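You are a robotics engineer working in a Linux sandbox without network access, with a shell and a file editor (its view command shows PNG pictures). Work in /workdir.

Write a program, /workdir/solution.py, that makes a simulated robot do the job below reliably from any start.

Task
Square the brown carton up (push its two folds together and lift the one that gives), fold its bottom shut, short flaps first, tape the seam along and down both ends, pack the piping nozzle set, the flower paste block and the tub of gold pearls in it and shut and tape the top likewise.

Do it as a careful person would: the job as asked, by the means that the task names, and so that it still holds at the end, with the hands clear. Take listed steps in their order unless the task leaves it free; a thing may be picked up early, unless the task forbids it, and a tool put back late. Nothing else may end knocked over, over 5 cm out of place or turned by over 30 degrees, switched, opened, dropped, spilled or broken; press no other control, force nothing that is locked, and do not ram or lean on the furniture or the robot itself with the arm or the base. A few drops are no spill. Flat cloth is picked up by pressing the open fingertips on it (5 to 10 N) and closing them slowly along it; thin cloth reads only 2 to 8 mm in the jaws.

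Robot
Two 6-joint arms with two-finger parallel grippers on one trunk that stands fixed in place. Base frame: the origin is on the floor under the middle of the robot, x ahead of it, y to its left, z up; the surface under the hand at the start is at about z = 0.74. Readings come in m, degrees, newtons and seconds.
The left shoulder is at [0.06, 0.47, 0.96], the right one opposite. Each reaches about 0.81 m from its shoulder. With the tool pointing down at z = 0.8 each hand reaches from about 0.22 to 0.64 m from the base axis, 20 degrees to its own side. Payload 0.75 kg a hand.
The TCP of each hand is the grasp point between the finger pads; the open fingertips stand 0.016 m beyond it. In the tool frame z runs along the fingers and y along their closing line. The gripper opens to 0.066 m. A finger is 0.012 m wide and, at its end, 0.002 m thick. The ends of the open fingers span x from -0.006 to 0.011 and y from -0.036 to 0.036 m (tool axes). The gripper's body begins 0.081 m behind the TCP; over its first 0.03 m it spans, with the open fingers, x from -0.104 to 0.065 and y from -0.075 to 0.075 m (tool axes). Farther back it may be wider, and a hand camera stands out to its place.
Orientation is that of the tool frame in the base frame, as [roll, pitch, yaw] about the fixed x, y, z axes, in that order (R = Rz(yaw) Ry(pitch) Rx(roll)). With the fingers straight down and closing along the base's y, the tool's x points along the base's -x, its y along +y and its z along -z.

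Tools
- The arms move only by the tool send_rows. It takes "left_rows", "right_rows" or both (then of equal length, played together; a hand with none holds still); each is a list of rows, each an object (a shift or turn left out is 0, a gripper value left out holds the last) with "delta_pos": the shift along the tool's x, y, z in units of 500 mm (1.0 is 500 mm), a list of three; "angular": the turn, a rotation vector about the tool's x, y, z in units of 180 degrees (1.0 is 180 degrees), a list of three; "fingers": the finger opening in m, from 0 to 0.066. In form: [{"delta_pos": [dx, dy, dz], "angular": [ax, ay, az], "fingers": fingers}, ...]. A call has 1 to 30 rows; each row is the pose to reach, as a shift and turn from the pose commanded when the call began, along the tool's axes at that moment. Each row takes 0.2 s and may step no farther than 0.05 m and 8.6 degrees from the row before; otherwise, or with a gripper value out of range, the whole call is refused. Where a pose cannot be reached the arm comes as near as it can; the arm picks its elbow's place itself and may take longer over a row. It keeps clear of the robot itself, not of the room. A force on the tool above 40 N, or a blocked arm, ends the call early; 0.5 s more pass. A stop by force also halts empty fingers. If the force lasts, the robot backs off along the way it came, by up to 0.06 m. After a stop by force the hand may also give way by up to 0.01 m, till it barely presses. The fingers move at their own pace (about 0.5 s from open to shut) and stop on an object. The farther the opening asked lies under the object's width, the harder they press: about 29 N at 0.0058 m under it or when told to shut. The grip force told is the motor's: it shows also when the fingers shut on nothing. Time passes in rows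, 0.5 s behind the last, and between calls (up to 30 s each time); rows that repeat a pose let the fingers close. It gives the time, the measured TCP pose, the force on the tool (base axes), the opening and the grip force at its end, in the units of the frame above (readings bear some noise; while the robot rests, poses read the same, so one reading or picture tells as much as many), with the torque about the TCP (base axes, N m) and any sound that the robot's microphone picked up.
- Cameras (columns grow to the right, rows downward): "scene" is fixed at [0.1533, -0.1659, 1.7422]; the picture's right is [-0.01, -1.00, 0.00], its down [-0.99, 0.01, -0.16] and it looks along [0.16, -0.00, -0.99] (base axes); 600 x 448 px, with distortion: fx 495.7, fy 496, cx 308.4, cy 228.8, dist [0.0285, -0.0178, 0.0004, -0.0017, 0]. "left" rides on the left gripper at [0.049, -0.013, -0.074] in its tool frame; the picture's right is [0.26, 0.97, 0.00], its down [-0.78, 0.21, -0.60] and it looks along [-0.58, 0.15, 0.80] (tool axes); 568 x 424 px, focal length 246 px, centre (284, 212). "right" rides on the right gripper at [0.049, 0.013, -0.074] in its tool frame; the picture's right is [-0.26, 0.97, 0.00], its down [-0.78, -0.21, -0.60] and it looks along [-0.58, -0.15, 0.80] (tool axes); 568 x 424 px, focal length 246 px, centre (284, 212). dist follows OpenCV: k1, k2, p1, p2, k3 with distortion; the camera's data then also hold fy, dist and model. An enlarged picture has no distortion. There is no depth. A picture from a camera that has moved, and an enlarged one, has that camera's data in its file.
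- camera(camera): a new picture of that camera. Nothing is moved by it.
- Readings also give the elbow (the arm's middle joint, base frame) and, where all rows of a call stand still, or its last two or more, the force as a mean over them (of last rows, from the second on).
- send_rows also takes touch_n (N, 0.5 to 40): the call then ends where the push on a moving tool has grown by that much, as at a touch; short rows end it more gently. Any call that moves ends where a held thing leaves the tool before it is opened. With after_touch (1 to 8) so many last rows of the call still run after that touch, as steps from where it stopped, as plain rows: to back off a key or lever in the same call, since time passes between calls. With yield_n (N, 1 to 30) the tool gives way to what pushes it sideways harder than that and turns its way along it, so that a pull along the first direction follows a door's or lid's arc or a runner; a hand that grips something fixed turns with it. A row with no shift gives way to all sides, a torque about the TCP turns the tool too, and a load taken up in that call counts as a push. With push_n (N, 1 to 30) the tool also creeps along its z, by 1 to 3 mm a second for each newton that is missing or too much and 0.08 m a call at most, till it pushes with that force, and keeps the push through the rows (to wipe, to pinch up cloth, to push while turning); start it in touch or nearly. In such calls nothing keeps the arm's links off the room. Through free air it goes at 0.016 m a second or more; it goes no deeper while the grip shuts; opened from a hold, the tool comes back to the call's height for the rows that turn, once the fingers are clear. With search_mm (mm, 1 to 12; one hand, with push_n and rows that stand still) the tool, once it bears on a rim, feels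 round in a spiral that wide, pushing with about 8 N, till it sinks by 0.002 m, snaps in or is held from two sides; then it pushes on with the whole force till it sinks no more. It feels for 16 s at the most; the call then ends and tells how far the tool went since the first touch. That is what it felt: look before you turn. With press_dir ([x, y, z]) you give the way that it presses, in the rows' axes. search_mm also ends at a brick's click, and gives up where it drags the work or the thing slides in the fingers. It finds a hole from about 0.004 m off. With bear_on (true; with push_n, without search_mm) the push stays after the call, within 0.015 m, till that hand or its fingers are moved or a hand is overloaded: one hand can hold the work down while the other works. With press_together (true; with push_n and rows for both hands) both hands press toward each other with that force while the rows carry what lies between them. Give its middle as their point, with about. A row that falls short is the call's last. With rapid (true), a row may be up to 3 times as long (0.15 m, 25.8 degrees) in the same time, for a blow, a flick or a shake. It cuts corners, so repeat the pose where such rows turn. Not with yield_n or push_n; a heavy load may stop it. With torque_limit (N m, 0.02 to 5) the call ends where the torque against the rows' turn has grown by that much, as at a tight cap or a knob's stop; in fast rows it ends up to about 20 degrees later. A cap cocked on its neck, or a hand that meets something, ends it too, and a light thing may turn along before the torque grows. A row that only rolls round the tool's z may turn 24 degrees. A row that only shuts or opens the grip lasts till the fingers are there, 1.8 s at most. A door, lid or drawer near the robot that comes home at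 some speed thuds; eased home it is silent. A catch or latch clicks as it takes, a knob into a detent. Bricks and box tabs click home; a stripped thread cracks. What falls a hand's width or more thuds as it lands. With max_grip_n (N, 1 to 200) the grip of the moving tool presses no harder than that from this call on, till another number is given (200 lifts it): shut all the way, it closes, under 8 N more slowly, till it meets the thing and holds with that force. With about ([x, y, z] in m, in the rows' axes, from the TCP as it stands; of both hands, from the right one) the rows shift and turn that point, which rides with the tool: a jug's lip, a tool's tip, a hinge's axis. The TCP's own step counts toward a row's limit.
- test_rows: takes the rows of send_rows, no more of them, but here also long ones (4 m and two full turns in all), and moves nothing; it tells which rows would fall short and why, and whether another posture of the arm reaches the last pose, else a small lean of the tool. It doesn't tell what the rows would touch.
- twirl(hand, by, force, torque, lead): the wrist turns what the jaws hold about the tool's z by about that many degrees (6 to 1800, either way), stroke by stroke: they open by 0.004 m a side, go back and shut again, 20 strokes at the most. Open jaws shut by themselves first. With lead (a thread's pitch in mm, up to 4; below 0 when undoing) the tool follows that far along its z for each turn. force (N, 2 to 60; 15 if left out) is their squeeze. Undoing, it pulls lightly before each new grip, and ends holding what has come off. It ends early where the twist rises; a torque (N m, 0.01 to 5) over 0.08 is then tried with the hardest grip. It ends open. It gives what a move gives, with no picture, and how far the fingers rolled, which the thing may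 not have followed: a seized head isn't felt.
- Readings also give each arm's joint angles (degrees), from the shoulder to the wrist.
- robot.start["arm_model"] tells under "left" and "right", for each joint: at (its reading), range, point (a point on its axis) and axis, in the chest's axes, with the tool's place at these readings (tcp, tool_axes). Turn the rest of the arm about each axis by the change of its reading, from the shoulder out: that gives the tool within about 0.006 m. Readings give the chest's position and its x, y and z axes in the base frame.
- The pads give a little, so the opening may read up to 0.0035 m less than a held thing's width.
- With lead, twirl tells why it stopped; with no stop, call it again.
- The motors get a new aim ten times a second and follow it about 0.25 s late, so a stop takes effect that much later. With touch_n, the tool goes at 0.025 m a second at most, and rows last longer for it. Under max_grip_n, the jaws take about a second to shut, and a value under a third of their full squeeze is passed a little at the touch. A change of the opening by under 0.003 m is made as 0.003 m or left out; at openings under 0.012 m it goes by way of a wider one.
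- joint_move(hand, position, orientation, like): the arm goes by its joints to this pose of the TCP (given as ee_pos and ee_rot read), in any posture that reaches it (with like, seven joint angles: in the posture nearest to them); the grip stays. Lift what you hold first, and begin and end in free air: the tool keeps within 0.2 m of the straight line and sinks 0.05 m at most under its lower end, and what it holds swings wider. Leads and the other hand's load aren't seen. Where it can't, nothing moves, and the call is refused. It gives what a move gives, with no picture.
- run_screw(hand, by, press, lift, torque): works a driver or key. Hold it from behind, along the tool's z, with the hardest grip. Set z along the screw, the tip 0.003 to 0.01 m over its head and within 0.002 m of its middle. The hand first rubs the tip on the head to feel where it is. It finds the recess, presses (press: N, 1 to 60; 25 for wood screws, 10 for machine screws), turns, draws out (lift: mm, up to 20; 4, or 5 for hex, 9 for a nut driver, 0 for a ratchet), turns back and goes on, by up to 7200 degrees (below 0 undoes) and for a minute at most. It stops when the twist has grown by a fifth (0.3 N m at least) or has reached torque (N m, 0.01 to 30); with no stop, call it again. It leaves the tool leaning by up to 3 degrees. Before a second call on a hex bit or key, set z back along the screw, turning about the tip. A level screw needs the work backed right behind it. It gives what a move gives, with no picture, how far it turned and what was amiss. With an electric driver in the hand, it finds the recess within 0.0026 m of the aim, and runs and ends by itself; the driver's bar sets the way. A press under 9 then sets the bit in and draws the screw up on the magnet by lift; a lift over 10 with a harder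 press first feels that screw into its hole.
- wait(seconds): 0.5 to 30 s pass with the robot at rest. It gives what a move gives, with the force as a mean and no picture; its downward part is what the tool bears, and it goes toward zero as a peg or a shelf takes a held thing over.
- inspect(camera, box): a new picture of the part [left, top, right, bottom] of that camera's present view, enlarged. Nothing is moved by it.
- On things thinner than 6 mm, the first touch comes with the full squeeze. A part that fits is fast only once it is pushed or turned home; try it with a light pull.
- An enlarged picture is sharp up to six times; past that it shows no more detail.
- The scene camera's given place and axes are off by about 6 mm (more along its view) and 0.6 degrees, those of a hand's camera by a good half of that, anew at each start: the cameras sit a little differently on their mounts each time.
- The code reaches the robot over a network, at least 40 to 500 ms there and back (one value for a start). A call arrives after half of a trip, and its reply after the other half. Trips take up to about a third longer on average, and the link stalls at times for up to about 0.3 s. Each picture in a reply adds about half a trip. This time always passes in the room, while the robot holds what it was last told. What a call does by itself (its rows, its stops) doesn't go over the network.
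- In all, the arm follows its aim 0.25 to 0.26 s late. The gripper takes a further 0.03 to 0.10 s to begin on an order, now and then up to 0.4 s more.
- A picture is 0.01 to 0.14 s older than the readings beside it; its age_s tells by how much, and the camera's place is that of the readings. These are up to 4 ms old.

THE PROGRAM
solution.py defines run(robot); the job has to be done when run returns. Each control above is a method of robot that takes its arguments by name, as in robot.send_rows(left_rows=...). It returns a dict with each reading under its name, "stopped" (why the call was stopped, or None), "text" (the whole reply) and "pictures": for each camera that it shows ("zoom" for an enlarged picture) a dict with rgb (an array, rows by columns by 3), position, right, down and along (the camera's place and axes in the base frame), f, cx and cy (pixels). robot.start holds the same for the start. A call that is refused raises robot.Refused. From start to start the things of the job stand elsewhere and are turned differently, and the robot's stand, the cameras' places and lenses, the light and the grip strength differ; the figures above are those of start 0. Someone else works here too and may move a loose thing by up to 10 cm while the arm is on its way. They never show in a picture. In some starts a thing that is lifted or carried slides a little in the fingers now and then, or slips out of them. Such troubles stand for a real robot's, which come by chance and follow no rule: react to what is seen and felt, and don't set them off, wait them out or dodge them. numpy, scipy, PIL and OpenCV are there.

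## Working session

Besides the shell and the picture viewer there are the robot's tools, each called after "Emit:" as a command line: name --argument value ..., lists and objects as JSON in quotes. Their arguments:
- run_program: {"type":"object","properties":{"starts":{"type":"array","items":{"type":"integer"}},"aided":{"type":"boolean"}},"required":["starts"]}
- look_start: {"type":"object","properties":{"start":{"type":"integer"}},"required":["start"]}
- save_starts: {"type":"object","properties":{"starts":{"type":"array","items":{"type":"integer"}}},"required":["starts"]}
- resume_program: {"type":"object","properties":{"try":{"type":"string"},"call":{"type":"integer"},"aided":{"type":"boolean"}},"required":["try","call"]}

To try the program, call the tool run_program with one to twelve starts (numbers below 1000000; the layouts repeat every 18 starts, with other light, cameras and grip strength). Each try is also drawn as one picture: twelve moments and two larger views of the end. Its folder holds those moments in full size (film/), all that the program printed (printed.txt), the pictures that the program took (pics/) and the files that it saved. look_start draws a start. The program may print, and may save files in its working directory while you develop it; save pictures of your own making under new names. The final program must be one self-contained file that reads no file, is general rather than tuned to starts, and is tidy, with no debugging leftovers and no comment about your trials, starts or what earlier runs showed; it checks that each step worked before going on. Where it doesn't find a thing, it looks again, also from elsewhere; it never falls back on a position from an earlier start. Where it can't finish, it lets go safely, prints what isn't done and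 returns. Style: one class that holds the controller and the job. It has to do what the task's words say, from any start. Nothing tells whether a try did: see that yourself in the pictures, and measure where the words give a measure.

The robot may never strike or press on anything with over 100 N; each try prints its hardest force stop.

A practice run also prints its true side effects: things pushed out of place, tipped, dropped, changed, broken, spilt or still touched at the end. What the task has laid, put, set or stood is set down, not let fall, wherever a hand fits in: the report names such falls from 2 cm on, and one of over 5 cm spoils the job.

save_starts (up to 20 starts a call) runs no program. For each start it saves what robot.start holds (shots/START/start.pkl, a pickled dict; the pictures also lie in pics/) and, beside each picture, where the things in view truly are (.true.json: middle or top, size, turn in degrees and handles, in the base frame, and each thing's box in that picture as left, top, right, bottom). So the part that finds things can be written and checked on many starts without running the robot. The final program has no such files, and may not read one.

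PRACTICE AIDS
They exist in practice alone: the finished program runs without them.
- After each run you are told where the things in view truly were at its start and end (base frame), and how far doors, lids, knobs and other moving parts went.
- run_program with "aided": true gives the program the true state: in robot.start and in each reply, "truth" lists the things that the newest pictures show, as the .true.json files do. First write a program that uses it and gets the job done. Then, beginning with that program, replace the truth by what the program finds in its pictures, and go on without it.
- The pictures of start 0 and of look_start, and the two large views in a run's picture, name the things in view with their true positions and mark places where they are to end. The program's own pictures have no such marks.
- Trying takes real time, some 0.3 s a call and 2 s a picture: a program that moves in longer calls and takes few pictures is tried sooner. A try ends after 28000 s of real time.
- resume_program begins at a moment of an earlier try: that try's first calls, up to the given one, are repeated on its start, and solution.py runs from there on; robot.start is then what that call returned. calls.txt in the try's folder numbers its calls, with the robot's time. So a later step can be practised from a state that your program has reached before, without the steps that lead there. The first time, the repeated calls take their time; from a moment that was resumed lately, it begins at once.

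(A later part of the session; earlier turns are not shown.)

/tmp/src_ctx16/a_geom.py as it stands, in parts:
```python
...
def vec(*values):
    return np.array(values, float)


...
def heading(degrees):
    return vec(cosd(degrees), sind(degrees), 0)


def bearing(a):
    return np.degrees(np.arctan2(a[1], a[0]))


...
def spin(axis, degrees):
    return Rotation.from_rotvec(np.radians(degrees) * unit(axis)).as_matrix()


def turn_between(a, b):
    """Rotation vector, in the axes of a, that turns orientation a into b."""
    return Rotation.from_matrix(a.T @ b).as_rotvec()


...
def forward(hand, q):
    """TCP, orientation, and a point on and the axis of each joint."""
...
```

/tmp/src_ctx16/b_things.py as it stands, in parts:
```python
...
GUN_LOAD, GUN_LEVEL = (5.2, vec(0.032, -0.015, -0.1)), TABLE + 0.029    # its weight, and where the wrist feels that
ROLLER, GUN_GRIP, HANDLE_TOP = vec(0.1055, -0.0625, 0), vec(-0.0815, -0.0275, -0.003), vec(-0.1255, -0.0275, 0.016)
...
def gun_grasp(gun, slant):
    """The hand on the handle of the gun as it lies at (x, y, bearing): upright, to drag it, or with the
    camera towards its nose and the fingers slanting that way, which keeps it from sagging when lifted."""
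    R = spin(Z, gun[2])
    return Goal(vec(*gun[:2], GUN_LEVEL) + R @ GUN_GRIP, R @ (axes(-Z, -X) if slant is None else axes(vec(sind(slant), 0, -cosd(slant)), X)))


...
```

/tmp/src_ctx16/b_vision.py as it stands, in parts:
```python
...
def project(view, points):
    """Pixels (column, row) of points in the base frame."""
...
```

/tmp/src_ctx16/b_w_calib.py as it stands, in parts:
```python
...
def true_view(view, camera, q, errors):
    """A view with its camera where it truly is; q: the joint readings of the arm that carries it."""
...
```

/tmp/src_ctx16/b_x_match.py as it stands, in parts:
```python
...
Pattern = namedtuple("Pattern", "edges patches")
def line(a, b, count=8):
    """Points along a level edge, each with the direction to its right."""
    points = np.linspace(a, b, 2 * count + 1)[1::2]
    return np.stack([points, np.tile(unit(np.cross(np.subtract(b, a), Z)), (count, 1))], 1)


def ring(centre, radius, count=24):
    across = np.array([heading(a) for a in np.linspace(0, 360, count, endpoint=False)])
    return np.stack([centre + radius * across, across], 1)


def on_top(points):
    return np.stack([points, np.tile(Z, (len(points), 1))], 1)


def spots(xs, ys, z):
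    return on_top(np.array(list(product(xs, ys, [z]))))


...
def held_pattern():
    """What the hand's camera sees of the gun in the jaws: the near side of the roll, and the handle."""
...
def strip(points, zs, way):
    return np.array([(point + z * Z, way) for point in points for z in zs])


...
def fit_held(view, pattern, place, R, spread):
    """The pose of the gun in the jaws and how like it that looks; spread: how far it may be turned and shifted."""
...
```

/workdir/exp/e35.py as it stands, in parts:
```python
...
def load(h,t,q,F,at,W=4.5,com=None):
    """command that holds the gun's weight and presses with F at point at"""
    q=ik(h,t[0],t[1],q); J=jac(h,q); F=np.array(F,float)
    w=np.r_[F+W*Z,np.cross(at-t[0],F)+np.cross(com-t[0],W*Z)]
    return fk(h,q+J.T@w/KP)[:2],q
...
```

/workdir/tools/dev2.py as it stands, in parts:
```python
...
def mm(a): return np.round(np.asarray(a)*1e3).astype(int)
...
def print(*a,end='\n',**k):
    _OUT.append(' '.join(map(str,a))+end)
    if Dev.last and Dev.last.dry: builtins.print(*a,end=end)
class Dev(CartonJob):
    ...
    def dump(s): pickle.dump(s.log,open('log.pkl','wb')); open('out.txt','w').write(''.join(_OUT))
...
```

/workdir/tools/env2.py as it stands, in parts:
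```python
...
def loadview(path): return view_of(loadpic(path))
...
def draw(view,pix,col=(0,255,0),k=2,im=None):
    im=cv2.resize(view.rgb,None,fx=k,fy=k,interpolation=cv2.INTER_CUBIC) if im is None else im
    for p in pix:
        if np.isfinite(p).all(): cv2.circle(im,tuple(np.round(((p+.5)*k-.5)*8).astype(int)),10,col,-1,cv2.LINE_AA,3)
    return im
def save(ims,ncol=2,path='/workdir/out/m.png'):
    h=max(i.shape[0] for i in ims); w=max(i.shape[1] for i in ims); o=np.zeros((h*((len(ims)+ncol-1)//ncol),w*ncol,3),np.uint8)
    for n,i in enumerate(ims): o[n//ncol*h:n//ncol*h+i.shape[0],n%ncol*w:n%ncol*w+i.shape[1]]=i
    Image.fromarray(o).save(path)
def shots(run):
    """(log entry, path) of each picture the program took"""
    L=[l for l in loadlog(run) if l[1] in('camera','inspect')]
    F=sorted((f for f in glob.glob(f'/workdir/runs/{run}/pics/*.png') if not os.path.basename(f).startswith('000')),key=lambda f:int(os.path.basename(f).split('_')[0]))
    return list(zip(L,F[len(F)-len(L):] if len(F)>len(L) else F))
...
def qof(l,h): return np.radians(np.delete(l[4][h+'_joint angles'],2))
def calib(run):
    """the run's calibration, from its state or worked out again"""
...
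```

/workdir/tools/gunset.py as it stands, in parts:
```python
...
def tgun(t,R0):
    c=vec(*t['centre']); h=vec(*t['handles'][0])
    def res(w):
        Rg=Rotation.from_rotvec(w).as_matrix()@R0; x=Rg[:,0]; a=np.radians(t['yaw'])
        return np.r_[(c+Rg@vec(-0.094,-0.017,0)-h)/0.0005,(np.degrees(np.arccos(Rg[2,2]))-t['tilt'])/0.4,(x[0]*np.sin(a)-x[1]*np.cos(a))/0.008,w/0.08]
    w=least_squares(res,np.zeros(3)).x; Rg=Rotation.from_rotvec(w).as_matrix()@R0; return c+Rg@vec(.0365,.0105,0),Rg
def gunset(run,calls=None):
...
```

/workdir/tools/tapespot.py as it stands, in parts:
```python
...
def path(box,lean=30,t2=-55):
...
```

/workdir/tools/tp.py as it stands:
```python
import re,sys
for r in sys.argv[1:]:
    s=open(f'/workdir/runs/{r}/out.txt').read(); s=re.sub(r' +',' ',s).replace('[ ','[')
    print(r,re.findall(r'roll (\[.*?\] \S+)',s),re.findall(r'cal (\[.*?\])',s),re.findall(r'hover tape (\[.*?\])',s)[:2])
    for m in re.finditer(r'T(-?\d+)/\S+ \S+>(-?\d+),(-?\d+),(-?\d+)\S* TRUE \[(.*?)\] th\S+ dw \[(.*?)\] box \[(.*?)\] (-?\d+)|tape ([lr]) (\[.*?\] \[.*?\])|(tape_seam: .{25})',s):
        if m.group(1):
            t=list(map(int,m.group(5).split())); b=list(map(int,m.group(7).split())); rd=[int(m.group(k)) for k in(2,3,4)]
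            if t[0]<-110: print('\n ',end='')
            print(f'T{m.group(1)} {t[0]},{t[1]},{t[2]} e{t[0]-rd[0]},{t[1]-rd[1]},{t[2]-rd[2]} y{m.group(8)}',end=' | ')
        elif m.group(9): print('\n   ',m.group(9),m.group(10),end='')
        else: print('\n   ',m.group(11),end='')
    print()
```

```bash
cd /workdir && python3 tools/tp.py 074_start31 074_start108 074_start205 074_start206 074_start207 074_start138 074_start202 074_start203 074_start209 074_start210 2>/dev/null | cut -c1-300; sed -n '/MARK 2shut/,/STOP 319/p' runs/074_start208/out.txt | tr -s ' ' | cut -c1-330
```

```text
074_start31 [] ['[1. 5. -0.]'] ['[2 0 0]', '[2 0 0]']
T30 -19,-7,65 e58,-10,22 y1 | 
    tape_seam: the roller does not get o
 T30 -119,57,-6 e-3,60,-12 y0 | T24 -83,57,69 e5,58,-6 y1 | T-55 18,24,63 e-28,24,17 y1 | T-55 123,13,26 e-11,13,-2 y1 | T-55 121,16,12 e-11,16,-1 y1 | T-55 120,18,-11 e-12,17,0 y1 | 
    tape_seam: stopped in row 8 (right h
 T30 -120,47,-4 e-2,51,-10 y0 | T24 -81,47,67 e9,49,-4 y0 | T-55 9,16,63 e-21,9,14 y0 | T-55 121,-1,28 e-5,-1,-3 y0 | T-55 120,-1,17 e-6,-1,-1 y0 | T-55 121,-1,-11 e-5,-1,-3 y0 | 
    tape_seam: stopped in row 10 (right 
 T18 -120,-11,6 e-4,-9,2 y-1 | T12 -84,-9,64 e-2,-8,3 y-1 | T-55 15,0,63 e-9,-1,19 y-1 | T-55 122,-2,33 e5,-2,2 y-1 | T-55 121,-2,16 e5,-2,1 y-1 | T-55 120,-2,-7 e2,-4,6 y0 | 
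    l [2 2 2 2 2 2 2 2 1] [5 4 4 4 5 5 5 0]
    r [2 2 2 2 2 2 2 2 2] [3 3 3 4 4 4 4 0]
 T30 -120,3,5 e-2,7,-3 y0 | T24 -82,5,65 e8,7,0 y0 | T-55 13,5,62 e-15,1,18 y0 | T-55 122,-7,31 e3,-7,2 y0 | T-55 121,-3,8 e3,-4,2 y0 | 
    l [2 2 2 2 2 2 2 2 2] [4 3 3 2 1 2 1 2]
    r [2 2 2 2 2 2 2 2 2] [5 5 5 5 5 5 5 5]
074_start108 [] ['[1. -10. -2.]'] ['[-13 -10 -2]', '[-10 -14 -2]']

 T30 -119,-2,10 e-6,1,2 y0 | T24 -80,0,64 e3,1,7 y0 | T-55 14,1,63 e-14,0,15 y0 | T-55 121,-4,36 e3,-4,-2 y0 | T-55 121,-6,16 e0,-6,-1 y0 | T-55 121,-5,-8 e2,-6,0 y0 | 
    l [2 2 2 2 2 2 2 2 2] [7 5 5 4 3 3 3 0]
    r [2 2 2 2 2 2 2 2 2] [4 4 3 3 3 3 3 0]
 T30 -119,-5,14 e-3,-2,7 y2 | T24 -79,-13,64 e5,-12,11 y2 | T-55 16,-9,64 e-10,-9,20 y2 | T-55 121,-1,35 e6,-2,3 y2 | T-55 119,-1,22 e5,-3,4 y2 | T-55 119,-2,-7 e6,-2,4 y2 | 
    l [2 2 2 2 2 2 2 0 0] [2 1 1 1 0 0 -1 0]
    r [2 2 2 2 2 2 2 2 2] [4 4 4 4 4 1 5 5]
    tape_seam: the tape does not cover t
 T30 -120,-4,14 e-5,-1,8 y1 | T24 -80,-8,64 e3,-8,13 y1 | T-55 12,-5,64 e-14,-5,19 y1 | T-55 121,-7,35 e5,-8,0 y1 | T-55 123,-10,17 e5,-10,0 y1 | T-55 121,-10,-7 e4,-10,1 y1 | 
    l [2 2 2 2 2 2 2 2 2] [2 2 1 1 1 0 0 1]
    r [2 2 2 2 2 2 2 2 2] [4 4 4 4 4 2 5 5]
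074_start205 [] ['[-1. 6. 0.]'] ['[3 4 1]', '[3 4 1]']

 T30 -119,-6,5 e1,-4,2 y-1 | T24 -76,-7,64 e10,-4,3 y-1 | T-55 15,1,62 e-13,1,13 y-1 | T-55 121,-1,42 e-1,-1,-4 y-1 | T-55 121,-4,30 e-3,-6,-3 y-1 | T-55 121,-7,3 e-2,-7,-2 y-1 | 
    l [3 3 3 3 3 3 3 2 2] [6 6 6 6 6 6 1 0]
    r [3 3 3 3 3 3 3 3 3] [6 6 7 7 7 7 7 0]
 T30 -121,-14,6 e1,-10,3 y0 | T24 -76,-4,64 e11,-3,6 y0 | T-55 16,-8,62 e-13,-8,16 y-1 | T-55 122,-5,33 e0,-7,-1 y-1 | T-55 121,-7,21 e-2,-7,-1 y-1 | T-55 121,-6,-4 e-2,-6,-1 y0 | 
    l [3 3 3 3 3 3 3 3 3] [6 6 6 5 5 5 5 5]
    r [3 3 3 3 3 3 3 3 3] [0 0 0 0 0 7 7 6]
    tape_seam: the tape does not cover t
 T30 -120,-13,8 e0,-9,5 y-2 | T24 -73,-8,65 e11,-7,9 y-2 | T-55 14,-12,63 e-15,-13,19 y-2 | T-55 120,-12,36 e-4,-13,0 y-2 | T-55 122,-12,21 e-2,-13,-1 y-2 | T-55 122,-13,-6 e-3,-13,-1 y-2 | 
    l [3 3 3 3 3 3 3 3 3] [5 5 5 5 5 5 5 5]
    r [3 3 3 3 3 3 3 3 3] [-1 0 0 0 0 7 7 6]
    tape_seam: the tape does not cover t
 T30 -120,-4,5 e-2,0,2 y-1 | T24 -74,1,65 e8,0,5 y-1 | T-55 10,-8,63 e-18,-7,20 y-1 | T-55 121,0,35 e-5,-1,3 y-1 | T-55 120,-3,22 e-6,-5,3 y-1 | T-55 120,-3,-6 e-5,-3,3 y-1 | 
    l [3 3 3 3 3 3 3 3 3] [5 5 5 5 5 5 5 4]
    r [3 3 3 3 3 3 3 3 3] [7 7 7 7 7 7 7 6]
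074_start206 [] ['[7. -3. -0.]'] ['[3 -3 0]', '[3 -6 0]']

 T30 -118,-1,7 e-12,1,6 y-1 | T24 -82,-2,64 e-9,0,7 y-1 | T-55 122,3,39 e-14,1,-2 y-1 | T-55 120,-1,29 e-15,0,-1 y-1 | T-55 122,1,4 e-15,1,1 y-1 | 
    l [3 3 3 3 3 3 3 3 3] [1 5 5 5 4 4 4 3]
    r [3 3 3 3 3 3 3 3 2] [7 7 7 7 3 0 0 0]
 T30 -120,-2,1 e2,1,0 y0 | T24 -80,-10,64 e9,-10,2 y0 | T-55 120,-2,37 e-4,-3,0 y0 | T-55 122,-4,31 e-5,-4,1 y0 | T-55 122,-5,4 e-5,-6,0 y0 | 
    l [3 3 3 3 3 3 3 3 0] [2 2 1 1 2 2 2 1]
    r [3 3 3 3 3 3 3 3 3] [6 6 6 6 6 6 6 6]
    tape_seam: the tape does not cover t
 T30 -120,-2,9 e-1,2,4 y-1 | T24 -81,-6,63 e5,-4,4 y-1 | T-55 125,-48,49 e5,-49,4 y-1 | T-55 125,-47,40 e5,-48,5 y0 | T-55 128,-60,34 e32,-61,8 y8 | 
    l [2 2 2 3 3 3 3 3 3] [3 3 2 2 2 2 2 1]
    r [3 3 3 3 3 3 3 3 3] [6 5 4 4 4 4 4 6]
074_start207 ['[-1 -3] 1.0', '[4 -5] 1.0', '[0 0] 1.3', '[-1 -1] 1.2'] ['[-0. 5. 1.]'] ['[1 4 1]', '[3 4 1]']

 T30 -119,-5,3 e10,-4,4 y0 | T24 -75,-1,64 e10,2,0 y0 | T-55 122,5,39 e-5,3,-1 y0 | T-55 122,1,22 e-4,0,-1 y0 | T-55 123,-2,-5 e-3,-2,-2 y0 | 
    l [2 2 2 2 2 2 2 2 2] [5 5 4 3 3 3 3 0]
    r [3 3 3 3 3 3 3 3 0] [0 0 4 4 4 4 4 0]
    tape_seam: the tape does not cover t
 T30 -119,-5,9 e6,-4,8 y-1 | T24 -73,4,64 e11,6,6 y-1 | T-55 121,9,39 e-7,8,0 y-1 | T-55 120,7,24 e-9,7,-1 y-1 | T-55 122,6,-3 e-7,5,-1 y-1 | 
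    l [2 2 2 2 2 2 2 2 2] [6 5 4 4 3 3 3 0]
    r [3 3 3 3 3 3 3 3 3] [4 4 4 4 4 4 4 0]
 T30 -122,-6,5 e5,-5,4 y-1 | T24 -74,-10,64 e14,-9,6 y-1 | T-55 122,-4,36 e-6,-6,1 y-1 | T-55 121,-6,15 e-6,-7,1 y-1 | 
    l [2 2 2 2 3 2 0 0 0] [2 2 1 1 1 0 0 1]
    r [3 3 3 3 3 3 3 3 3] [0 0 0 0 0 7 7 6]
    tape_seam: the tape does not cover t
 T30 -120,-4,7 e6,-5,4 y-1 | T24 -75,1,65 e15,4,7 y-1 | T-55 128,-8,49 e-4,-7,0 y-1 | T-55 122,-3,40 e-2,-6,-1 y-1 | T-55 122,-6,14 e-2,-5,0 y-1 | 
    l [2 2 2 2 2 3 3 2 2] [2 2 1 1 0 0 0 1]
    r [3 3 3 3 3 3 3 3 3] [5 6 6 6 6 6 6 6]
074_start138 [] ['[-8. -0. -1.]'] ['[-7 2 0]', '[-6 0 0]']

 T30 -119,-5,6 e-6,-3,-2 y0 | T24 -82,-10,65 e5,-8,6 y0 | T-55 17,-6,64 e-10,-7,20 y0 | T-55 120,-6,35 e7,-5,2 y0 | T-55 120,-5,27 e5,-3,5 y0 | T-55 119,-2,3 e4,-2,5 y0 | 
    l [3 3 3 3 3 3 3 3 2] [6 5 5 4 4 3 3 0]
    r [3 3 3 3 3 3 3 3 3] [6 6 5 4 4 3 3 0]
 T30 -121,-3,6 e-9,-1,-2 y0 | T24 -75,-4,65 e4,-2,9 y0 | T-55 19,1,63 e-10,-2,21 y0 | T-55 121,-4,35 e9,-4,3 y0 | T-55 120,-3,27 e6,-3,7 y0 | T-55 120,-2,0 e7,-2,6 y0 | 
    l [3 3 3 3 3 3 3 3 3] [3 3 3 3 3 2 3 1]
    r [3 3 3 3 3 3 3 3 3] [4 4 4 4 4 4 4 5]
074_start202 ['[4 -1] 1.1', '[3 1] 1.2'] ['[5. 0. 0.]'] ['[6 1 0]', '[8 1 1]']

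 T30 -120,-3,5 e-2,-1,-3 y0 | T24 -82,1,63 e8,3,4 y0 | T-55 12,4,64 e-15,2,13 y0 | T-55 121,0,36 e2,0,-7 y0 | T-55 121,0,23 e2,1,-7 y0 | T-55 122,1,-1 e3,1,-8 y0 | 
    l [3 3 3 3 3 3 3 2 2] [6 5 5 4 4 4 4 0]
    r [3 3 3 3 3 3 3 3 3] [6 5 5 4 4 5 5 0]
 T30 -120,-3,10 e-2,2,2 y-1 | T24 -78,1,65 e10,2,9 y-1 | T-55 15,-2,64 e-11,-5,16 y-1 | T-55 121,-8,34 e5,-10,-4 y-1 | T-55 122,-11,24 e6,-11,-5 y-1 | T-55 122,-10,0 e7,-10,-4 y-1 | 
    l [3 3 3 3 3 3 3 3 3] [2 3 3 3 3 3 3 2]
    r [3 3 3 3 3 3 3 3 3] [6 6 6 6 6 6 6 6]
074_start203 ['[7 -5] 1.1', '[12 -16] 1.1'] ['[0. -3. -0.]'] ['[-6 -9 -1]', '[-5 -11 -1]']

 T30 -121,-2,9 e4,1,6 y1 | T24 -77,5,64 e12,6,9 y1 | T-55 13,5,63 e-14,7,17 y1 | T-55 123,8,40 e4,8,-4 y1 | T-55 122,6,26 e2,6,-2 y1 | T-55 123,4,0 e4,4,-3 y1 | 
    l [3 3 3 3 3 3 3 3 3] [5 5 4 4 4 4 2 0]
    r [3 3 3 3 3 3 3 3 3] [7 7 6 6 5 5 4 0]
 T30 -120,-6,13 e3,-3,9 y1 | T24 -78,3,63 e13,4,11 y1 | T-55 122,6,36 e2,4,1 y1 | T-55 122,1,20 e3,3,3 y1 | T-55 121,3,-4 e2,2,3 y1 | 
    l [3 3 3 3 3 3 3 3 3] [3 3 3 3 3 2 2 1]
    r [3 3 3 3 3 3 3 3 3] [6 6 6 6 5 1 6 6]
074_start209 ['[-14 -2] 0.8', '[1 -3] 1.1'] ['[-4. -1. 0.]'] ['[-9 -3 0]', '[-7 -4 0]']

 T30 -120,-5,9 e1,-1,3 y0 | T24 -81,3,64 e8,5,9 y0 | T-55 23,-3,63 e-3,-3,10 y0 | T-55 122,-6,35 e11,-8,-6 y0 | T-55 122,-7,22 e11,-7,-5 y0 | T-55 122,-16,-2 e8,-17,-3 y0 | 
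    l [2 2 2 2 2 2 2 2 2] [6 6 5 5 4 4 4 0]
    r [3 3 3 3 3 3 3 3 3] [6 5 5 4 3 3 3 0]
 T30 -120,-5,12 e-1,-2,4 y0 | T24 -77,3,64 e12,4,11 y0 | T-55 19,-8,63 e-8,-7,15 y0 | T-55 121,-5,36 e10,-6,-6 y0 | T-55 122,-5,20 e9,-5,-1 y0 | T-55 120,-6,1 e7,-8,0 y0 | 
    l [2 2 2 2 2 2 2 2 2] [2 3 2 3 1 2 2 1]
    r [3 3 3 3 3 3 3 3 3] [5 5 5 5 6 6 6 6]
074_start210 ['[-2 3] 1.5', '[3 -19] 0.9'] ['[-4. 3. 0.]'] ['[-4 1 0]', '[-6 2 0]']

 T30 -120,-2,4 e-1,-1,-1 y0 | T24 -78,1,64 e4,2,2 y0 | T-55 20,1,64 e-7,-1,9 y0 | T-55 120,1,39 e4,-1,-7 y0 | T-55 119,-2,27 e1,-2,-3 y0 | T-55 121,-4,0 e5,-4,-6 y0 | 
    l [3 3 3 3 3 3 3 3 3] [6 6 5 5 5 5 4 0]
    r [3 3 3 3 3 3 3 3 1] [6 6 5 4 4 4 0 0]
 T30 -119,-2,12 e0,0,2 y0 | T24 -77,1,64 e7,3,7 y0 | T-55 15,-5,64 e-14,-7,15 y0 | T-55 122,-7,40 e3,-9,-2 y0 | T-55 122,-10,28 e4,-11,1 y0 | T-55 123,-13,5 e5,-14,2 y0 | 
    l [3 3 3 3 3 3 3 3 3] [4 4 4 4 4 2 3 3]
    r [3 3 3 3 3 3 3 3 3] [4 4 5 5 5 5 5 5]
MARK 2shut 237 t471
239 box [ 370 -140] g55 err [2 6 0] 0.1 sh92/92 [90 90 90 90] s1.00 BB90 FB90 LB90 RB90
241 hover tape [6 3 1] 2.1
248 held [ 1. 14. 1.] [ 4 1 -49] 1.9
249 held [0. 0. 0.] [-2 5 9] 1.9
257 felt 13 
 258 T26/3/0 -124,4>-123,-3,4o22.1 !rip 
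 259 T26/4.5/0 -124,4>-123,-1,2o22.8 
 260 T26/5.5/0 -124,4>-126,-2,-1o23.7 TRUE [-118 -2 2] th26 dw [-4 1 -3] box [-2 -7 1] 0 !rip -124,18>-122,-1,17o25.3 -124,26>-119,-1,27o25.5 -124,34>-119,-1,36o25.8 -124,42>-118,-1,45o25.8 
 266 T26/3.5/0 -124,50>-118,0,54o25.8 -124,58>-93,2,76o23.0 273 felt 12 !snap, rip 
 274 T23/0/5 -94,65>-97,1,62 
 275 T20/2/8 -93,62>-89,-1,59o22.3 TRUE [-76 -9 64] th24 dw [-1 -2 -4] box [-2 -6 0] 0 !rip, rip 
 277 T8/1.5/8 -40,59>-34,-3,60o22.5 
 278 T8/0/8 -40,60>-37,-3,59 
 281 T-12/0.5/7.5 -25,60>-20,2,64o22.5 !rip 
 282 T-34/0.5/7.5 -12,64>-1,5,64o21.9 !rip 
 283 T-55/0.5/7.5 0,64>7,-1,53o23.5 284 held [ 0. -4. 6.] [ 1 18 17] 2.1
285 roll [-3 -1] 1.0 !rip 
 286 T-55/0.5/6.14286 25,53>29,1,45o23.9 
 287 T-55/0.5/5.71429 45,45>49,2,41o24.4 
 288 T-55/0.5/5.5 65,41>67,1,38o24.6 
 289 T-55/0/5.5 80,38>79,0,36 92,38>92,-1,35 98,38>98,-1,35 104,38>104,-1,35 110,38>111,0,35 116,34>115,1,32 !snap 122,28>140,-5,7 
 296 T-55/0/0 140,38>141,0,34 297 held [ 1. 9. -5.] [ -2 -12 -37] 1.8

 298 T-55/-4/0 141,38>118,2,45o22.8 
 299 T-55/-4/0 118,38>97,2,47o22.8 TRUE [125 -64 46] th-52 dw [ 5 -23 -4] box [-3 -8 0] 0 
 301 T-55/-4/0 97,38>98,4,36o23.5 
 302 T-55/-3.6/0 98,37>99,1,33o24.2 
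 303 T-55/-3/0 98,28>95,2,31o24.4 TRUE [126 -75 34] th-51 dw [ 13 -28 0] box [-3 -8 0] 0 
 305 T-55/-3/0 97,19>94,1,23o24.4 
 306 T-55/-3/0 96,10>93,1,15o24.4 
 307 T-55/-3/0 95,1>93,1,6o24.4 TRUE [127 -81 8] th-51 dw [ 13 -30 -1] box [-3 -8 0] 0 
 309 T-55/-3/0 95,-8>92,0,-2o24.4 
 310 T-45/-3/0 94,-8>92,1,-6o24.8 
 311 T-38/-3/0 94,-8>96,1,-7o24.8 
 312 T-31/-3/0 94,-8>96,1,-6o25.3 
 313 T-24/-3/0 94,-8>91,0,-6o25.3 318 held [-1. -4. 7.] [11 19 15] 1.4
 STOP 319 row 9 (right hand): the force on the tool passed its limit 
```

```bash
cd /workdir && cat > tools/heldset.py <<'E'
import warnings; warnings.simplefilter('ignore')
exec(open('/workdir/tools/gunset.py').read())
import re
from multiprocessing import Pool
def build():
    D=[]
    hold=gun_grasp(vec(0,0,0),35); nom=hold.R.T@(vec(0,0,GUN_LEVEL)-hold.p),hold.R.T
    for r in sorted(glob.glob('/workdir/runs/07[0-9]_*')+glob.glob('/workdir/runs/06[12]_*')+glob.glob('/workdir/runs/08[0-9]_*')):
        run=os.path.basename(r)
        if not os.path.exists(r+'/out.txt') or not glob.glob(r+'/state_*.pkl') or not os.path.exists(r+'/log.pkl'): continue
        txt=open(r+'/out.txt').read(); ns=[int(x) for x in re.findall(r'(\d+) held',txt)]; E=calib(run)['right']
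        for l,p in shots(run):
            t=[t for t in l[3] or [] if t['name']=='red tape gun']
            if l[0] in ns and l[2]['camera']=='right' and t:
                q=qof(l,'right'); P,R=forward('right',q+E[:6])[:2]
                c,Rg=tgun(t[0],R@nom[1])
                D.append((run[:3]+'_'+run[9:]+':'+str(l[0]),p,q,E,(R.T@(c-P),R.T@Rg),l[4]['right_opening']))
    return D
f='/workdir/out/set_held.pkl'
if not os.path.exists(f): pickle.dump(build(),open(f,'wb'))
D=pickle.load(open(f,'rb'))
hold=gun_grasp(vec(0,0,0),35); NOM=hold.R.T@(vec(0,0,GUN_LEVEL)-hold.p),hold.R.T
def rel(h): return np.degrees(turn_between(NOM[1],h[1]))
def gview(d): return true_view(loadview(d[1]),'right',d[2],d[3]),forward('right',d[2]+d[3][:6])[:2]
E
python3 - <<'E'
exec(open('/workdir/tools/heldset.py').read())
print(len(D))
for d in D:
    if d[0].startswith(('074_208','074_31','074_206')): print(d[0],rel(d[4]).round(),d[5],end=' | ')
E
echo; for s in 208 31 206; do grep -ao "[0-9]* held \[[^]]*\] \[[^]]*\] [0-9.]*" runs/074_start$s/out.txt | tr -s ' ' | tr '\n' '|'; echo; done
```

```text
281
074_206:276 [-2. 17. -0.] 0.0218 | 074_206:318 [ 3. 16.  5.] 0.0228 | 074_206:334 [ 2. 15. -6.] 0.0228 | 074_206:353 [-1. 15. -1.] 0.0218 | 074_206:576 [-2. 15.  0.] 0.0218 | 074_206:612 [ 2. 13.  4.] 0.0228 | 074_206:627 [ 2. 13. -2.] 0.0218 | 074_206:645 [-1. 11. -1.] 0.0218 | 074_206:685 [ 0. 17. -1.] 0.0218 | 074_206:720 [ 3. 14.  4.] 0.0228 | 074_206:735 [ 3. 14. -4.] 0.0224 | 074_206:753 [ 1. 18.  0.] 0.0218 | 074_208:248 [-1. 15. -0.] 0.0219 | 074_208:284 [2. 9. 6.] 0.0235 | 074_208:297 [ 4. -4. -7.] 0.0228 | 074_208:318 [-2. 10. -1.] 0.0219 | 074_208:352 [-1. 15.  0.] 0.0219 | 074_208:387 [ 3. 10.  6.] 0.0232 | 074_208:400 [ 5.  1. -8.] 0.023 | 074_208:421 [-2. 11. -1.] 0.0219 | 074_208:447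 [ 0. 16. -0.] 0.0219 | 074_208:482 [ 3. 10.  5.] 0.023 | 074_208:495 [ 5.  1. -7.] 0.0228 | 074_208:513 [-2. 11. -1.] 0.0219 | 074_208:540 [ 1. 16.  0.] 0.0219 | 074_208:577 [ 2. 11.  6.] 0.023 | 074_208:591 [ 4.  3. -6.] 0.023 | 074_208:608 [-0. 12. -1.] 0.0219 | 074_31:274 [-1. 18.  1.] 0.0217 | 074_31:323 [-2. 23.  2.] 0.0217 | 074_31:359 [ 6. 20.  5.] 0.0229 | 074_31:377 [-1. 20. -2.] 0.0217 | 074_31:397 [-2. 35.  0.] 0.0217 | 074_31:433 [-2. 23.  2.] 0.0217 | 074_31:467 [ 2. 23.  4.] 0.0223 | 074_31:484 [-1. 23. -2.] 0.0217 | 074_31:503 [-2. 33.  0.] 0.0217 | 074_31:535 [-1. 17.  1.] 0.0217 | 074_31:571 [ 2. 15.  5.] 0.0223 | 074_31:586 [-1. 16. -1.] 0.0217 | 074_31:605 [-1. 17. -1.] 0.0215 | 074_31:831 [-1. 19.  1.] 0.0217 | 074_31:865 [ 2. 17.  4.] 0.022 | 074_31:880 [-1. 18. -2.] 0.0217 | 074_31:897 [-1. 21. -0.] 0.0217 | 
248 held [ 1. 14. 1.] [ 4 1 -49] 1.9|249 held [0. 0. 0.] [-2 5 9] 1.9|284 held [ 0. -4. 6.] [ 1 18 17] 2.1|297 held [ 1. 9. -5.] [ -2 -12 -37] 1.8|318 held [-1. -4. 7.] [11 19 15] 1.4|352 held [ 1. 15. 1.] [ 2 1 -52] 2.0|353 held [-1. -0. 0.] [-3 5 11] 2.0|387 held [ 1. -4. 5.] [ 1 17 16] 2.1|400 held [-0. 11. -5.] [ -3 -15 -41] 1.8|421 held [ -0. -14. 6.] [ 2 17 46] 1.4|447 held [ 1. 15. 1.] [ 3 2 -52] 2.0|448 held [-0. 0. 0.] [-2 5 9] 2.0|482 held [ 1. -3. 4.] [ 1 14 15] 2.1|495 held [ 0. 10. -4.] [ 1 -12 -40] 1.8|513 held [ -1. -11. 5.] [ 8 13 37] 1.4|540 held [ 1. 14. 1.] [ 2 1 -50] 2.1|541 held [-1. 1. 0.] [-1 5 7] 1.9|577 held [ 2. -1. 6.] [ 2 20 5] 2.2|591 held [ 1. 9. -3.] [ 4 -7 -38] 1.8|608 held [ 1. -11. -1.] [ 3 -3 33] 1.6|
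274 held [-0. 20. -0.] [ 0 -3 -73] 2.1|323 held [ 1. 7. -2.] [ -5 -10 -27] 2.0|359 held [ 1. 10. 5.] [ 10 16 -44] 2.3|377 held [-0. 4. -3.] [ 6 -6 -19] 2.4|397 held [-3. 12. -1.] [ 13 0 -52] 1.9|433 held [ 3. 9. -2.] [ -5 -7 -35] 2.0|467 held [-1. 14. 5.] [ 7 19 -56] 2.3|484 held [ 0. 2. -4.] [ 4 -12 -12] 2.4|503 held [-2. 5. -0.] [ 16 0 -28] 2.1|535 held [ 0. 19. 0.] [ 0 -1 -69] 2.1|571 held [ 1. -3. 6.] [ 4 19 8] 2.4|586 held [ 0. 1. -6.] [ -1 -16 -6] 2.4|605 held [ 0. -1. -1.] [ 7 -1 3] 2.1|831 held [ 1. 17. -1.] [ -2 -3 -63] 2.1|865 held [-0. 1. 4.] [ 9 14 -5] 2.5|880 held [ 0. 3. -4.] [ -2 -13 -8] 2.5|897 held [-1. -1. -0.] [12 1 1] 2.2|
276 held [ 1. 17. 1.] [ 0 3 -59] 2.0|318 held [ 1. -1. 4.] [ 4 15 2] 2.3|334 held [ 3. -1. -7.] [ -1 -23 2] 2.0|353 held [ 1. 0. -1.] [ 6 -2 -1] 2.2|576 held [ 0. 15. -0.] [ 1 0 -51] 1.9|612 held [-1. -1. 4.] [10 16 6] 1.9|627 held [ 0. -3. -4.] [ -2 -14 13] 1.8|645 held [-1. -3. 1.] [15 3 20] 1.5|685 held [ 0. 17. 0.] [ 0 1 -55] 2.0|720 held [ 2. -2. 6.] [11 21 5] 2.1|735 held [-0. 13. -5.] [ 3 -17 -45] 1.7|753 held [ 1. -9. 1.] [ 7 2 27] 2.0|
```

```bash
cd /workdir && cat > /tmp/t2.py <<'E'
exec(open('/workdir/tools/heldset.py').read())
DD={d[0]:d for d in D}; ims=[]
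for n,prev in (('074_208:284','074_208:248'),('074_208:297','074_208:284'),('074_206:735','074_206:720'),('074_31:323',None)):
    d=DD[n]; v,(p,R)=gview(d); pr=DD[prev][4] if prev else NOM
    f=fit_held(v,held_pattern(),p+R@pr[0],R@pr[1],vec(0.03,0.09,0.05,0.007,0.002,0.006))
    t=fit_held(v,held_pattern(),p+R@d[4][0],R@d[4][1],vec(0.01,0.01,0.01,0.004,0.004,0.004))
    g=lambda f:(rel((0,R.T@f[1])).round(),mm(NOM[1].T@R.T@(f[0]+f[1]@GUN_GRIP-p)),round(float(f[2]),2))
    print(n,rel(d[4]).round(),g(f),g(t))
    P=held_pattern().edges[:,0]
    im=draw(v,project(v,f[0]+P@f[1].T),(255,0,255),k=1); im=draw(v,project(v,t[0]+P@t[1].T),(0,255,0),k=1,im=im); ims.append(im)
save(ims,2)
E
python3 /tmp/t2.py
```

```text
074_208:284 [2. 9. 6.] (array([ 0., 12.,  2.]), array([6, 3, 3]), 1.83) (array([2., 9., 6.]), array([ 7, -2,  2]), 2.1)
074_208:297 [ 4. -4. -7.] (array([ 2., 18.,  1.]), array([10,  1, -5]), 1.74) (array([ 4., -4., -7.]), array([ 6, -2,  6]), 1.71)
074_206:735 [ 3. 14. -4.] (array([ 2., 17., -3.]), array([15,  0,  3]), 1.76) (array([ 3., 14., -4.]), array([12,  0,  4]), 1.77)
074_31:323 [-2. 23.  2.] (array([ 1.,  7., -2.]), array([-2, -3, -2]), 1.96) (array([-2., 23.,  1.]), array([ 3, -5, -7]), 1.98)
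```

View /workdir/out/m.png

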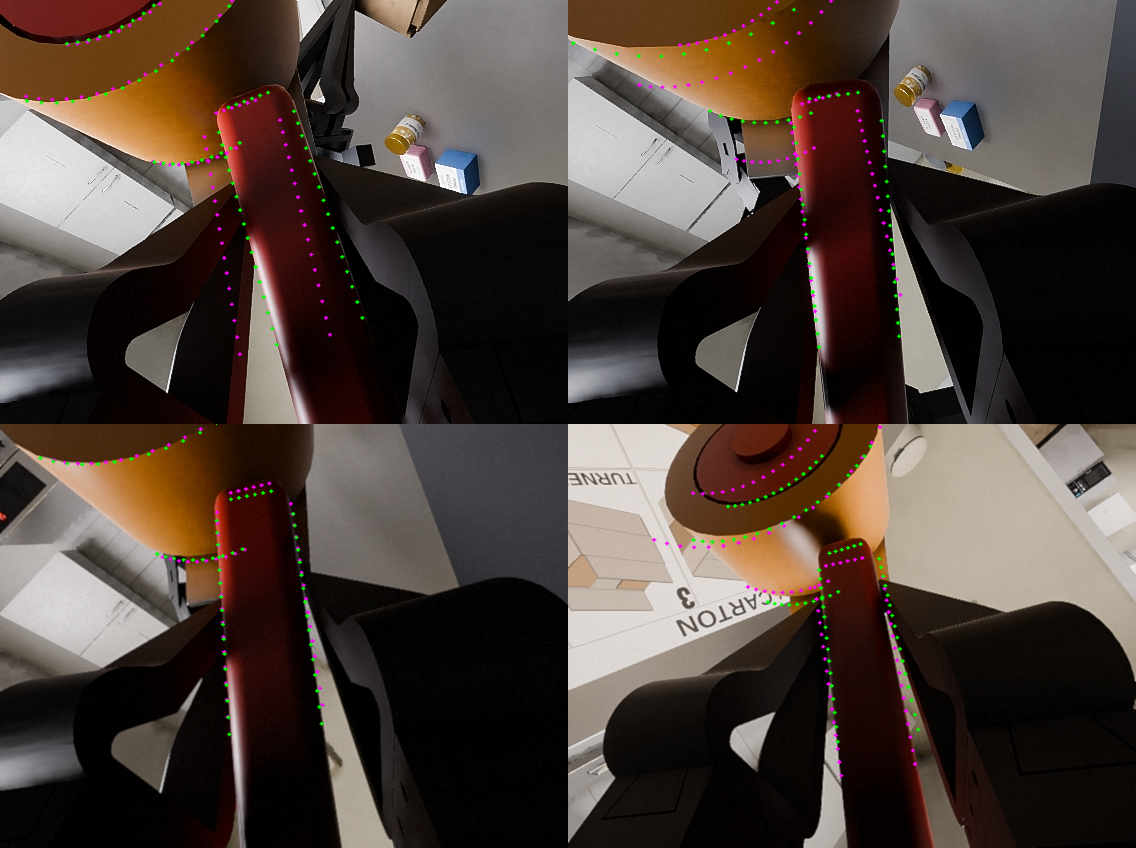

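```bash
cd /workdir && cat > tools/heldchk.py <<'E'
exec(open('/workdir/tools/heldset.py').read())
if len(sys.argv)>1 and sys.argv[1]!='-': exec(open(sys.argv[1]).read())
SPREAD=globals().get('SPREAD',vec(0.03,0.09,0.05,0.007,0.002,0.006)); SAG0=globals().get('SAG0',0); FIRST=globals().get('FIRST',SPREAD)
def grip(h): return NOM[1].T@(h[0]+h[1]@GUN_GRIP)
def chains():
    C=[]
    for d in D:
        run,n=d[0].split(':'); n=int(n)
        if C and C[-1][-1][0].split(':')[0]==run and n-int(C[-1][-1][0].split(':')[1])<50 and not(len(C[-1])>=4) and not (len(C[-1])==1 and abs(d[5]-C[-1][0][5])<2e-4 and run=='074_31'): C[-1].append(d)
        else: C.append([d])
    return C
def one(ch):
    R0=NOM[1]@spin(Y,SAG0); h=(NOM[0]+(NOM[1]-R0)@GUN_GRIP,R0); o=[]
    for k,d in enumerate(ch):
        v,(p,R)=gview(d); f=fit_held(v,held_pattern(),p+R@h[0],R@h[1],SPREAD if k else FIRST)
        h=R.T@(f[0]-p),R.T@f[1]; t=d[4]
        o.append((d[0],k,f[2],rel(h)-rel(t),t[1].T@(h[0]+h[1]@ROLLER-t[0]-t[1]@ROLLER),grip(h),grip(t),rel(t)))
    return o
C=chains()[::int(sys.argv[2]) if len(sys.argv)>2 else 1]
with Pool(2) as P: Q=P.map(one,C)
F=[c[0] for c in Q]; A=[q for c in Q for q in c]
print(len(C),'chains; first: roller err mean',mm(np.mean([q[4] for q in F],0)),'sd',mm(np.std([q[4] for q in F],0)),'rot mean',np.mean([q[3] for q in F],0).round(1),'sd',np.std([q[3] for q in F],0).round(1))
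dy=[(c[k][0],c[k][3][1]-c[0][3][1],c[k][2]) for c in Q for k in range(1,len(c))]
print('swing err pct',np.percentile([abs(x[1]) for x in dy],[50,80,90,95,100]).round(1),'q pct',np.percentile([q[2] for q in A],[0,5,25,50]).round(2))
print('bad swing',*['%s %.0f q%.1f'%x for x in dy if abs(x[1])>4.5],sep=' | ')
print('bad first',*[f'{q[0]} {mm(q[4])} q{q[2]:.1f} g{mm(q[5])} true{mm(q[6])}' for q in F if abs(q[4][2]-np.median([q[4][2] for q in F]))>0.014],sep=' | ')
pickle.dump(Q,open('/workdir/out/heldQ.pkl','wb'))
E
time python3 tools/heldchk.py - ; python3 - <<'E'
exec(open('/workdir/tools/heldset.py').read())
R0=NOM[1]@spin(Y,15); h=(NOM[0]+(NOM[1]-R0)@GUN_GRIP,R0); c=h[1].T@(vec(.049,.013,-.074)-h[0]); print('camera in gun axes',c,bearing(c),np.degrees(np.arccos(.054/np.hypot(*c[:2]))))
G=np.array([NOM[1].T@(d[4][0]+d[4][1]@GUN_GRIP) for d in D]); print(mm(np.percentile(G,[0,5,50,95,100],0))); print(np.percentile([rel(d[4]) for d in D],[0,5,50,95,100],0).round())
print([(d[0],mm(g).tolist()) for d,g in zip(D,G) if d[0].startswith('074_31')][:9])
E
```

```text
129 chains; first: roller err mean [ 3  2 -3] sd [ 5  6 12] rot mean [ 1.1 -1.1  0.3] sd [1.6 3.2 1.1]
swing err pct [ 1.5  2.9  7.4 13.5 23.8] q pct [1.45 1.77 2.04 2.16]
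bad swing | 061_1:483 5 q2.3 | 061_17:360 11 q2.1 | 061_17:466 8 q2.1 | 074_203:257 -5 q2.4 | 074_206:645 -7 q1.5 | 074_206:735 14 q1.7 | 074_207:684 -6 q2.2 | 074_208:297 24 q1.8 | 074_208:318 5 q1.5 | 074_208:400 22 q1.8 | 074_208:495 21 q1.8 | 074_208:591 21 q1.8 | 074_210:539 9 q2.2 | 074_210:554 9 q2.2 | 074_210:571 8 q2.3 | 074_31:359 13 q2.3 | 074_31:377 16 q2.4 | 074_31:397 12 q2.1 | 074_31:467 14 q2.3 | 074_31:484 17 q2.4 | 074_31:503 11 q2.2
bad first | 061_17:328 [ 7 -5 43] q1.6 g[15  0  5] true[ 3  4 12] | 061_17:434 [11  7 20] q1.5 g[17  0  8] true[ 7  4 13] | 061_17:543 [ 7  8 33] q1.6 g[19 -1  3] true[10  3  8] | 061_2:525 [ 4 -6 10] q2.3 g[ 5 -1 -9] true[ 0  0 -3] | 061_6:228 [ 3 -8 13] q2.1 g[ 4 -1 -6] true[ -2   5 -11] | 061_6:498 [ 4 -5 18] q2.0 g[ 7  0 -4] true[ 0  4 -9] | 062_17:250 [-10  -5  50] q1.9 g[ -5  -2 -21] true[ -6 -10 -14] | 074_210:504 [ 4 -4 18] q1.9 g[  6   1 -10] true[ 1  7 -1] | 074_31:274 [  6  -6 -19] q2.1 g[ 10  -1 -10] true[7 0 3] | 074_31:323 [-19 -15  48] q2.0 g[-2 -3 -2] true[ 6 -1 -6] | 074_31:433 [-14 -12  42] q2.0 g[-2 -1 -5] true[ 4  0 -6] | 074_31:535 [  7  -4 -18] q2.1 g[ 9 -1 -8] true[5 0 5]
camera in gun axes [-0.1067 -0.0405  0.0821] -159.21313870297 61.758426255425
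[[ -9 -13 -19]
 [ -2  -7 -10]
 [  5   1   1]
 [ 15   7  10]
 [ 27  10  15]]
[[ -7. -18.  -8.]
 [ -3.  -4.  -4.]
 [ -0.  14.   0.]
 [  3.  19.   5.]
 [  6.  35.   6.]]
[('074_31:274', [7, 0, 3]), ('074_31:323', [6, -1, -6]), ('074_31:359', [10, 5, -11]), ('074_31:377', [9, 6, -15]), ('074_31:397', [7, -1, -19]), ('074_31:433', [4, 0, -6]), ('074_31:467', [8, 5, -10]), ('074_31:484', [8, 6, -13]), ('074_31:503', [5, -2, -18])]
real	1m6.754s
user	2m0.959s
sys	0m4.246s
```

```bash
cd /workdir && cat > /tmp/v1.py <<'E'
def held_pattern():
    def wall(bearings, zs, radius=0.054):
        return on_top(np.array([radius * heading(a) + z * Z for a in bearings for z in zs]))
    top, (x, y, z) = 0.026 * Z, HANDLE_TOP
    rim, hub, foot = (ring(*r, 72) for r in ((top, 0.054), (top, 0.0375), (top - 0.05 * Z, 0.054)))
    left, right = line((x + 0.06, y + 0.0102, z - 0.001), (x, y + 0.0102, z - 0.001), 16), line((x, y - 0.011, z - 0.004), (x + 0.06, y - 0.011, z - 0.004), 16)
    end = line((x + 0.0645, y - 0.007, z - 0.0015), (x + 0.0645, y + 0.007, z - 0.0015), 6)
    flanks = [strip([0.054 * heading(a)], np.linspace(-0.02, 0.02, 8), heading(a)) for a in (140, 262)]
    face, core = on_top(ring(top, 0.046, 72)[31:48, 0]), on_top(ring(top, 0.033, 72)[34:45, 0])
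    return Pattern(np.vstack([rim[30:50], hub[30:48], foot[29:40], *flanks, left, right, end]), [
        ("red", 0.5, spots(np.linspace(x, x + 0.061, 10), (y - 0.007, y + 0.007), z)), ("red", 0.3, core), ("red", -0.3, face), ("gold", 0.3, face),
        ("red", 0.3, spots((x + 0.062,), (y - 0.005, y, y + 0.005), z)), ("red", -0.4, spots((x + 0.069, x + 0.073), (y - 0.005, y, y + 0.005), z)),
        ("gold", 0.6, wall(range(150, 195, 8), (-0.019, -0.008))), ("gold", -0.5, np.vstack([wall(range(145, 175, 6), (-0.033,)), wall((140,), (-0.02, -0.01, 0, 0.01, 0.02), 0.06)]))])
SAG0=12
E
python3 tools/heldchk.py /tmp/v1.py; cat /tmp/v1.py > /tmp/v2.py; echo "SPREAD=vec(0.03,0.13,0.07,0.006,0.002,0.005); FIRST=vec(0.03,0.13,0.04,0.008,0.002,0.008)" >> /tmp/v2.py;  python3 tools/heldchk.py /tmp/v2.py
```

```text
129 chains; first: roller err mean [ 4  2 -7] sd [5 5 6] rot mean [0.6 0.2 0.1] sd [1.8 1.3 0.9]
swing err pct [ 1.4  2.9  4.2  6.7 17.1] q pct [1.3  1.83 2.21 2.41]
bad swing | 061_1:483 6 q2.6 | 072_200:329 -5 q2.8 | 072_25:555 7 q2.0 | 074_108:635 -5 q2.3 | 074_206:353 -7 q2.2 | 074_206:645 -11 q1.7 | 074_208:297 16 q1.9 | 074_208:318 6 q1.3 | 074_208:400 14 q2.0 | 074_208:495 17 q2.0 | 074_208:591 17 q2.0 | 074_209:565 -14 q2.1 | 074_210:571 -10 q2.2 | 074_31:484 5 q2.9
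bad first | 061_1:452 [-1 -4  9] q2.5 g[-9  1 -9] true[-9 -1 -4] | 074_207:715 [  7   3 -21] q2.3 g[ 6  0 -7] true[-1  1  6]
129 chains; first: roller err mean [ 4  2 -7] sd [5 5 6] rot mean [0.8 0.  0.1] sd [1.7 1.6 0.9]
swing err pct [ 1.1  2.8  3.6  5.3 23. ] q pct [1.23 1.84 2.22 2.42]
bad swing | 061_1:483 10 q2.5 | 072_25:687 -5 q2.5 | 074_206:645 -11 q1.7 | 074_208:297 14 q1.9 | 074_208:318 -5 q1.3 | 074_208:400 16 q2.0 | 074_208:495 13 q1.9 | 074_208:591 23 q2.0 | 074_209:565 -13 q2.1 | 074_31:484 5 q2.9
bad first | 061_1:452 [ 5 -6 23] q2.5 g[ -4   0 -21] true[-9 -1 -4] | 061_6:228 [ 4 -7  8] q2.6 g[ 4 -1 -6] true[ -2   5 -11]
```

```bash
cd /workdir && cat > /tmp/t2.py <<'E'
exec(open('/workdir/tools/heldset.py').read())
exec(open(sys.argv[1]).read())
DD={d[0]:k for k,d in enumerate(D)}; ims=[]
for n in sys.argv[2:]:
    d=D[DD[n]]; v,(p,R)=gview(d); pr=D[DD[n]-1][4]
    f=fit_held(v,held_pattern(),p+R@pr[0],R@pr[1],vec(0.03,0.13,0.07,0.007,0.002,0.006))
    t=fit_held(v,held_pattern(),p+R@d[4][0],R@d[4][1],vec(0.02,0.02,0.02,0.006,0.004,0.006))
    g=lambda f:(rel((0,R.T@f[1])).round(),mm(NOM[1].T@R.T@(f[0]+f[1]@GUN_GRIP-p)),round(float(f[2]),2))
    print(n,rel(d[4]).round(),g(f),g(t))
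    P=held_pattern().edges[:,0]
    im=draw(v,project(v,f[0]+P@f[1].T),(255,0,255),k=1); im=draw(v,project(v,t[0]+P@t[1].T),(0,255,0),k=1,im=im); ims.append(im)
save(ims,3)
E
python3 /tmp/t2.py /tmp/v1.py 074_208:297 074_208:591 074_208:318 074_209:565 074_206:645 061_1:483
```

```text
074_208:297 [ 4. -4. -7.] (array([ 3.,  7., -0.]), array([12,  1, -5]), 1.81) (array([ 5., -3., -7.]), array([10, -2, -1]), 1.84)
074_208:591 [ 4.  3. -6.] (array([ 2., 19.,  4.]), array([ 13,   2, -12]), 1.94) (array([ 6.,  3., -5.]), array([12,  1, -4]), 2.07)
074_208:318 [-2. 10. -1.] (array([  5., -27.,  -9.]), array([20, -1, 14]), 1.32) (array([-3., 10.,  0.]), array([15, -2,  9]), 1.37)
074_209:565 [1. 8. 0.] (array([ 1., -4., -2.]), array([10,  2, -5]), 2.06) (array([1., 9., 1.]), array([12,  3, -6]), 2.0)
074_206:645 [-1. 11. -1.] (array([ 4., -1., -4.]), array([21, -1,  7]), 1.69) (array([-1., 11., -1.]), array([22, -2,  6]), 1.59)
061_1:483 [-0. 15. -1.] (array([-1., 17., -0.]), array([7, 1, 0]), 2.63) (array([-1., 17., -1.]), array([ 7,  1, -1]), 2.67)
```

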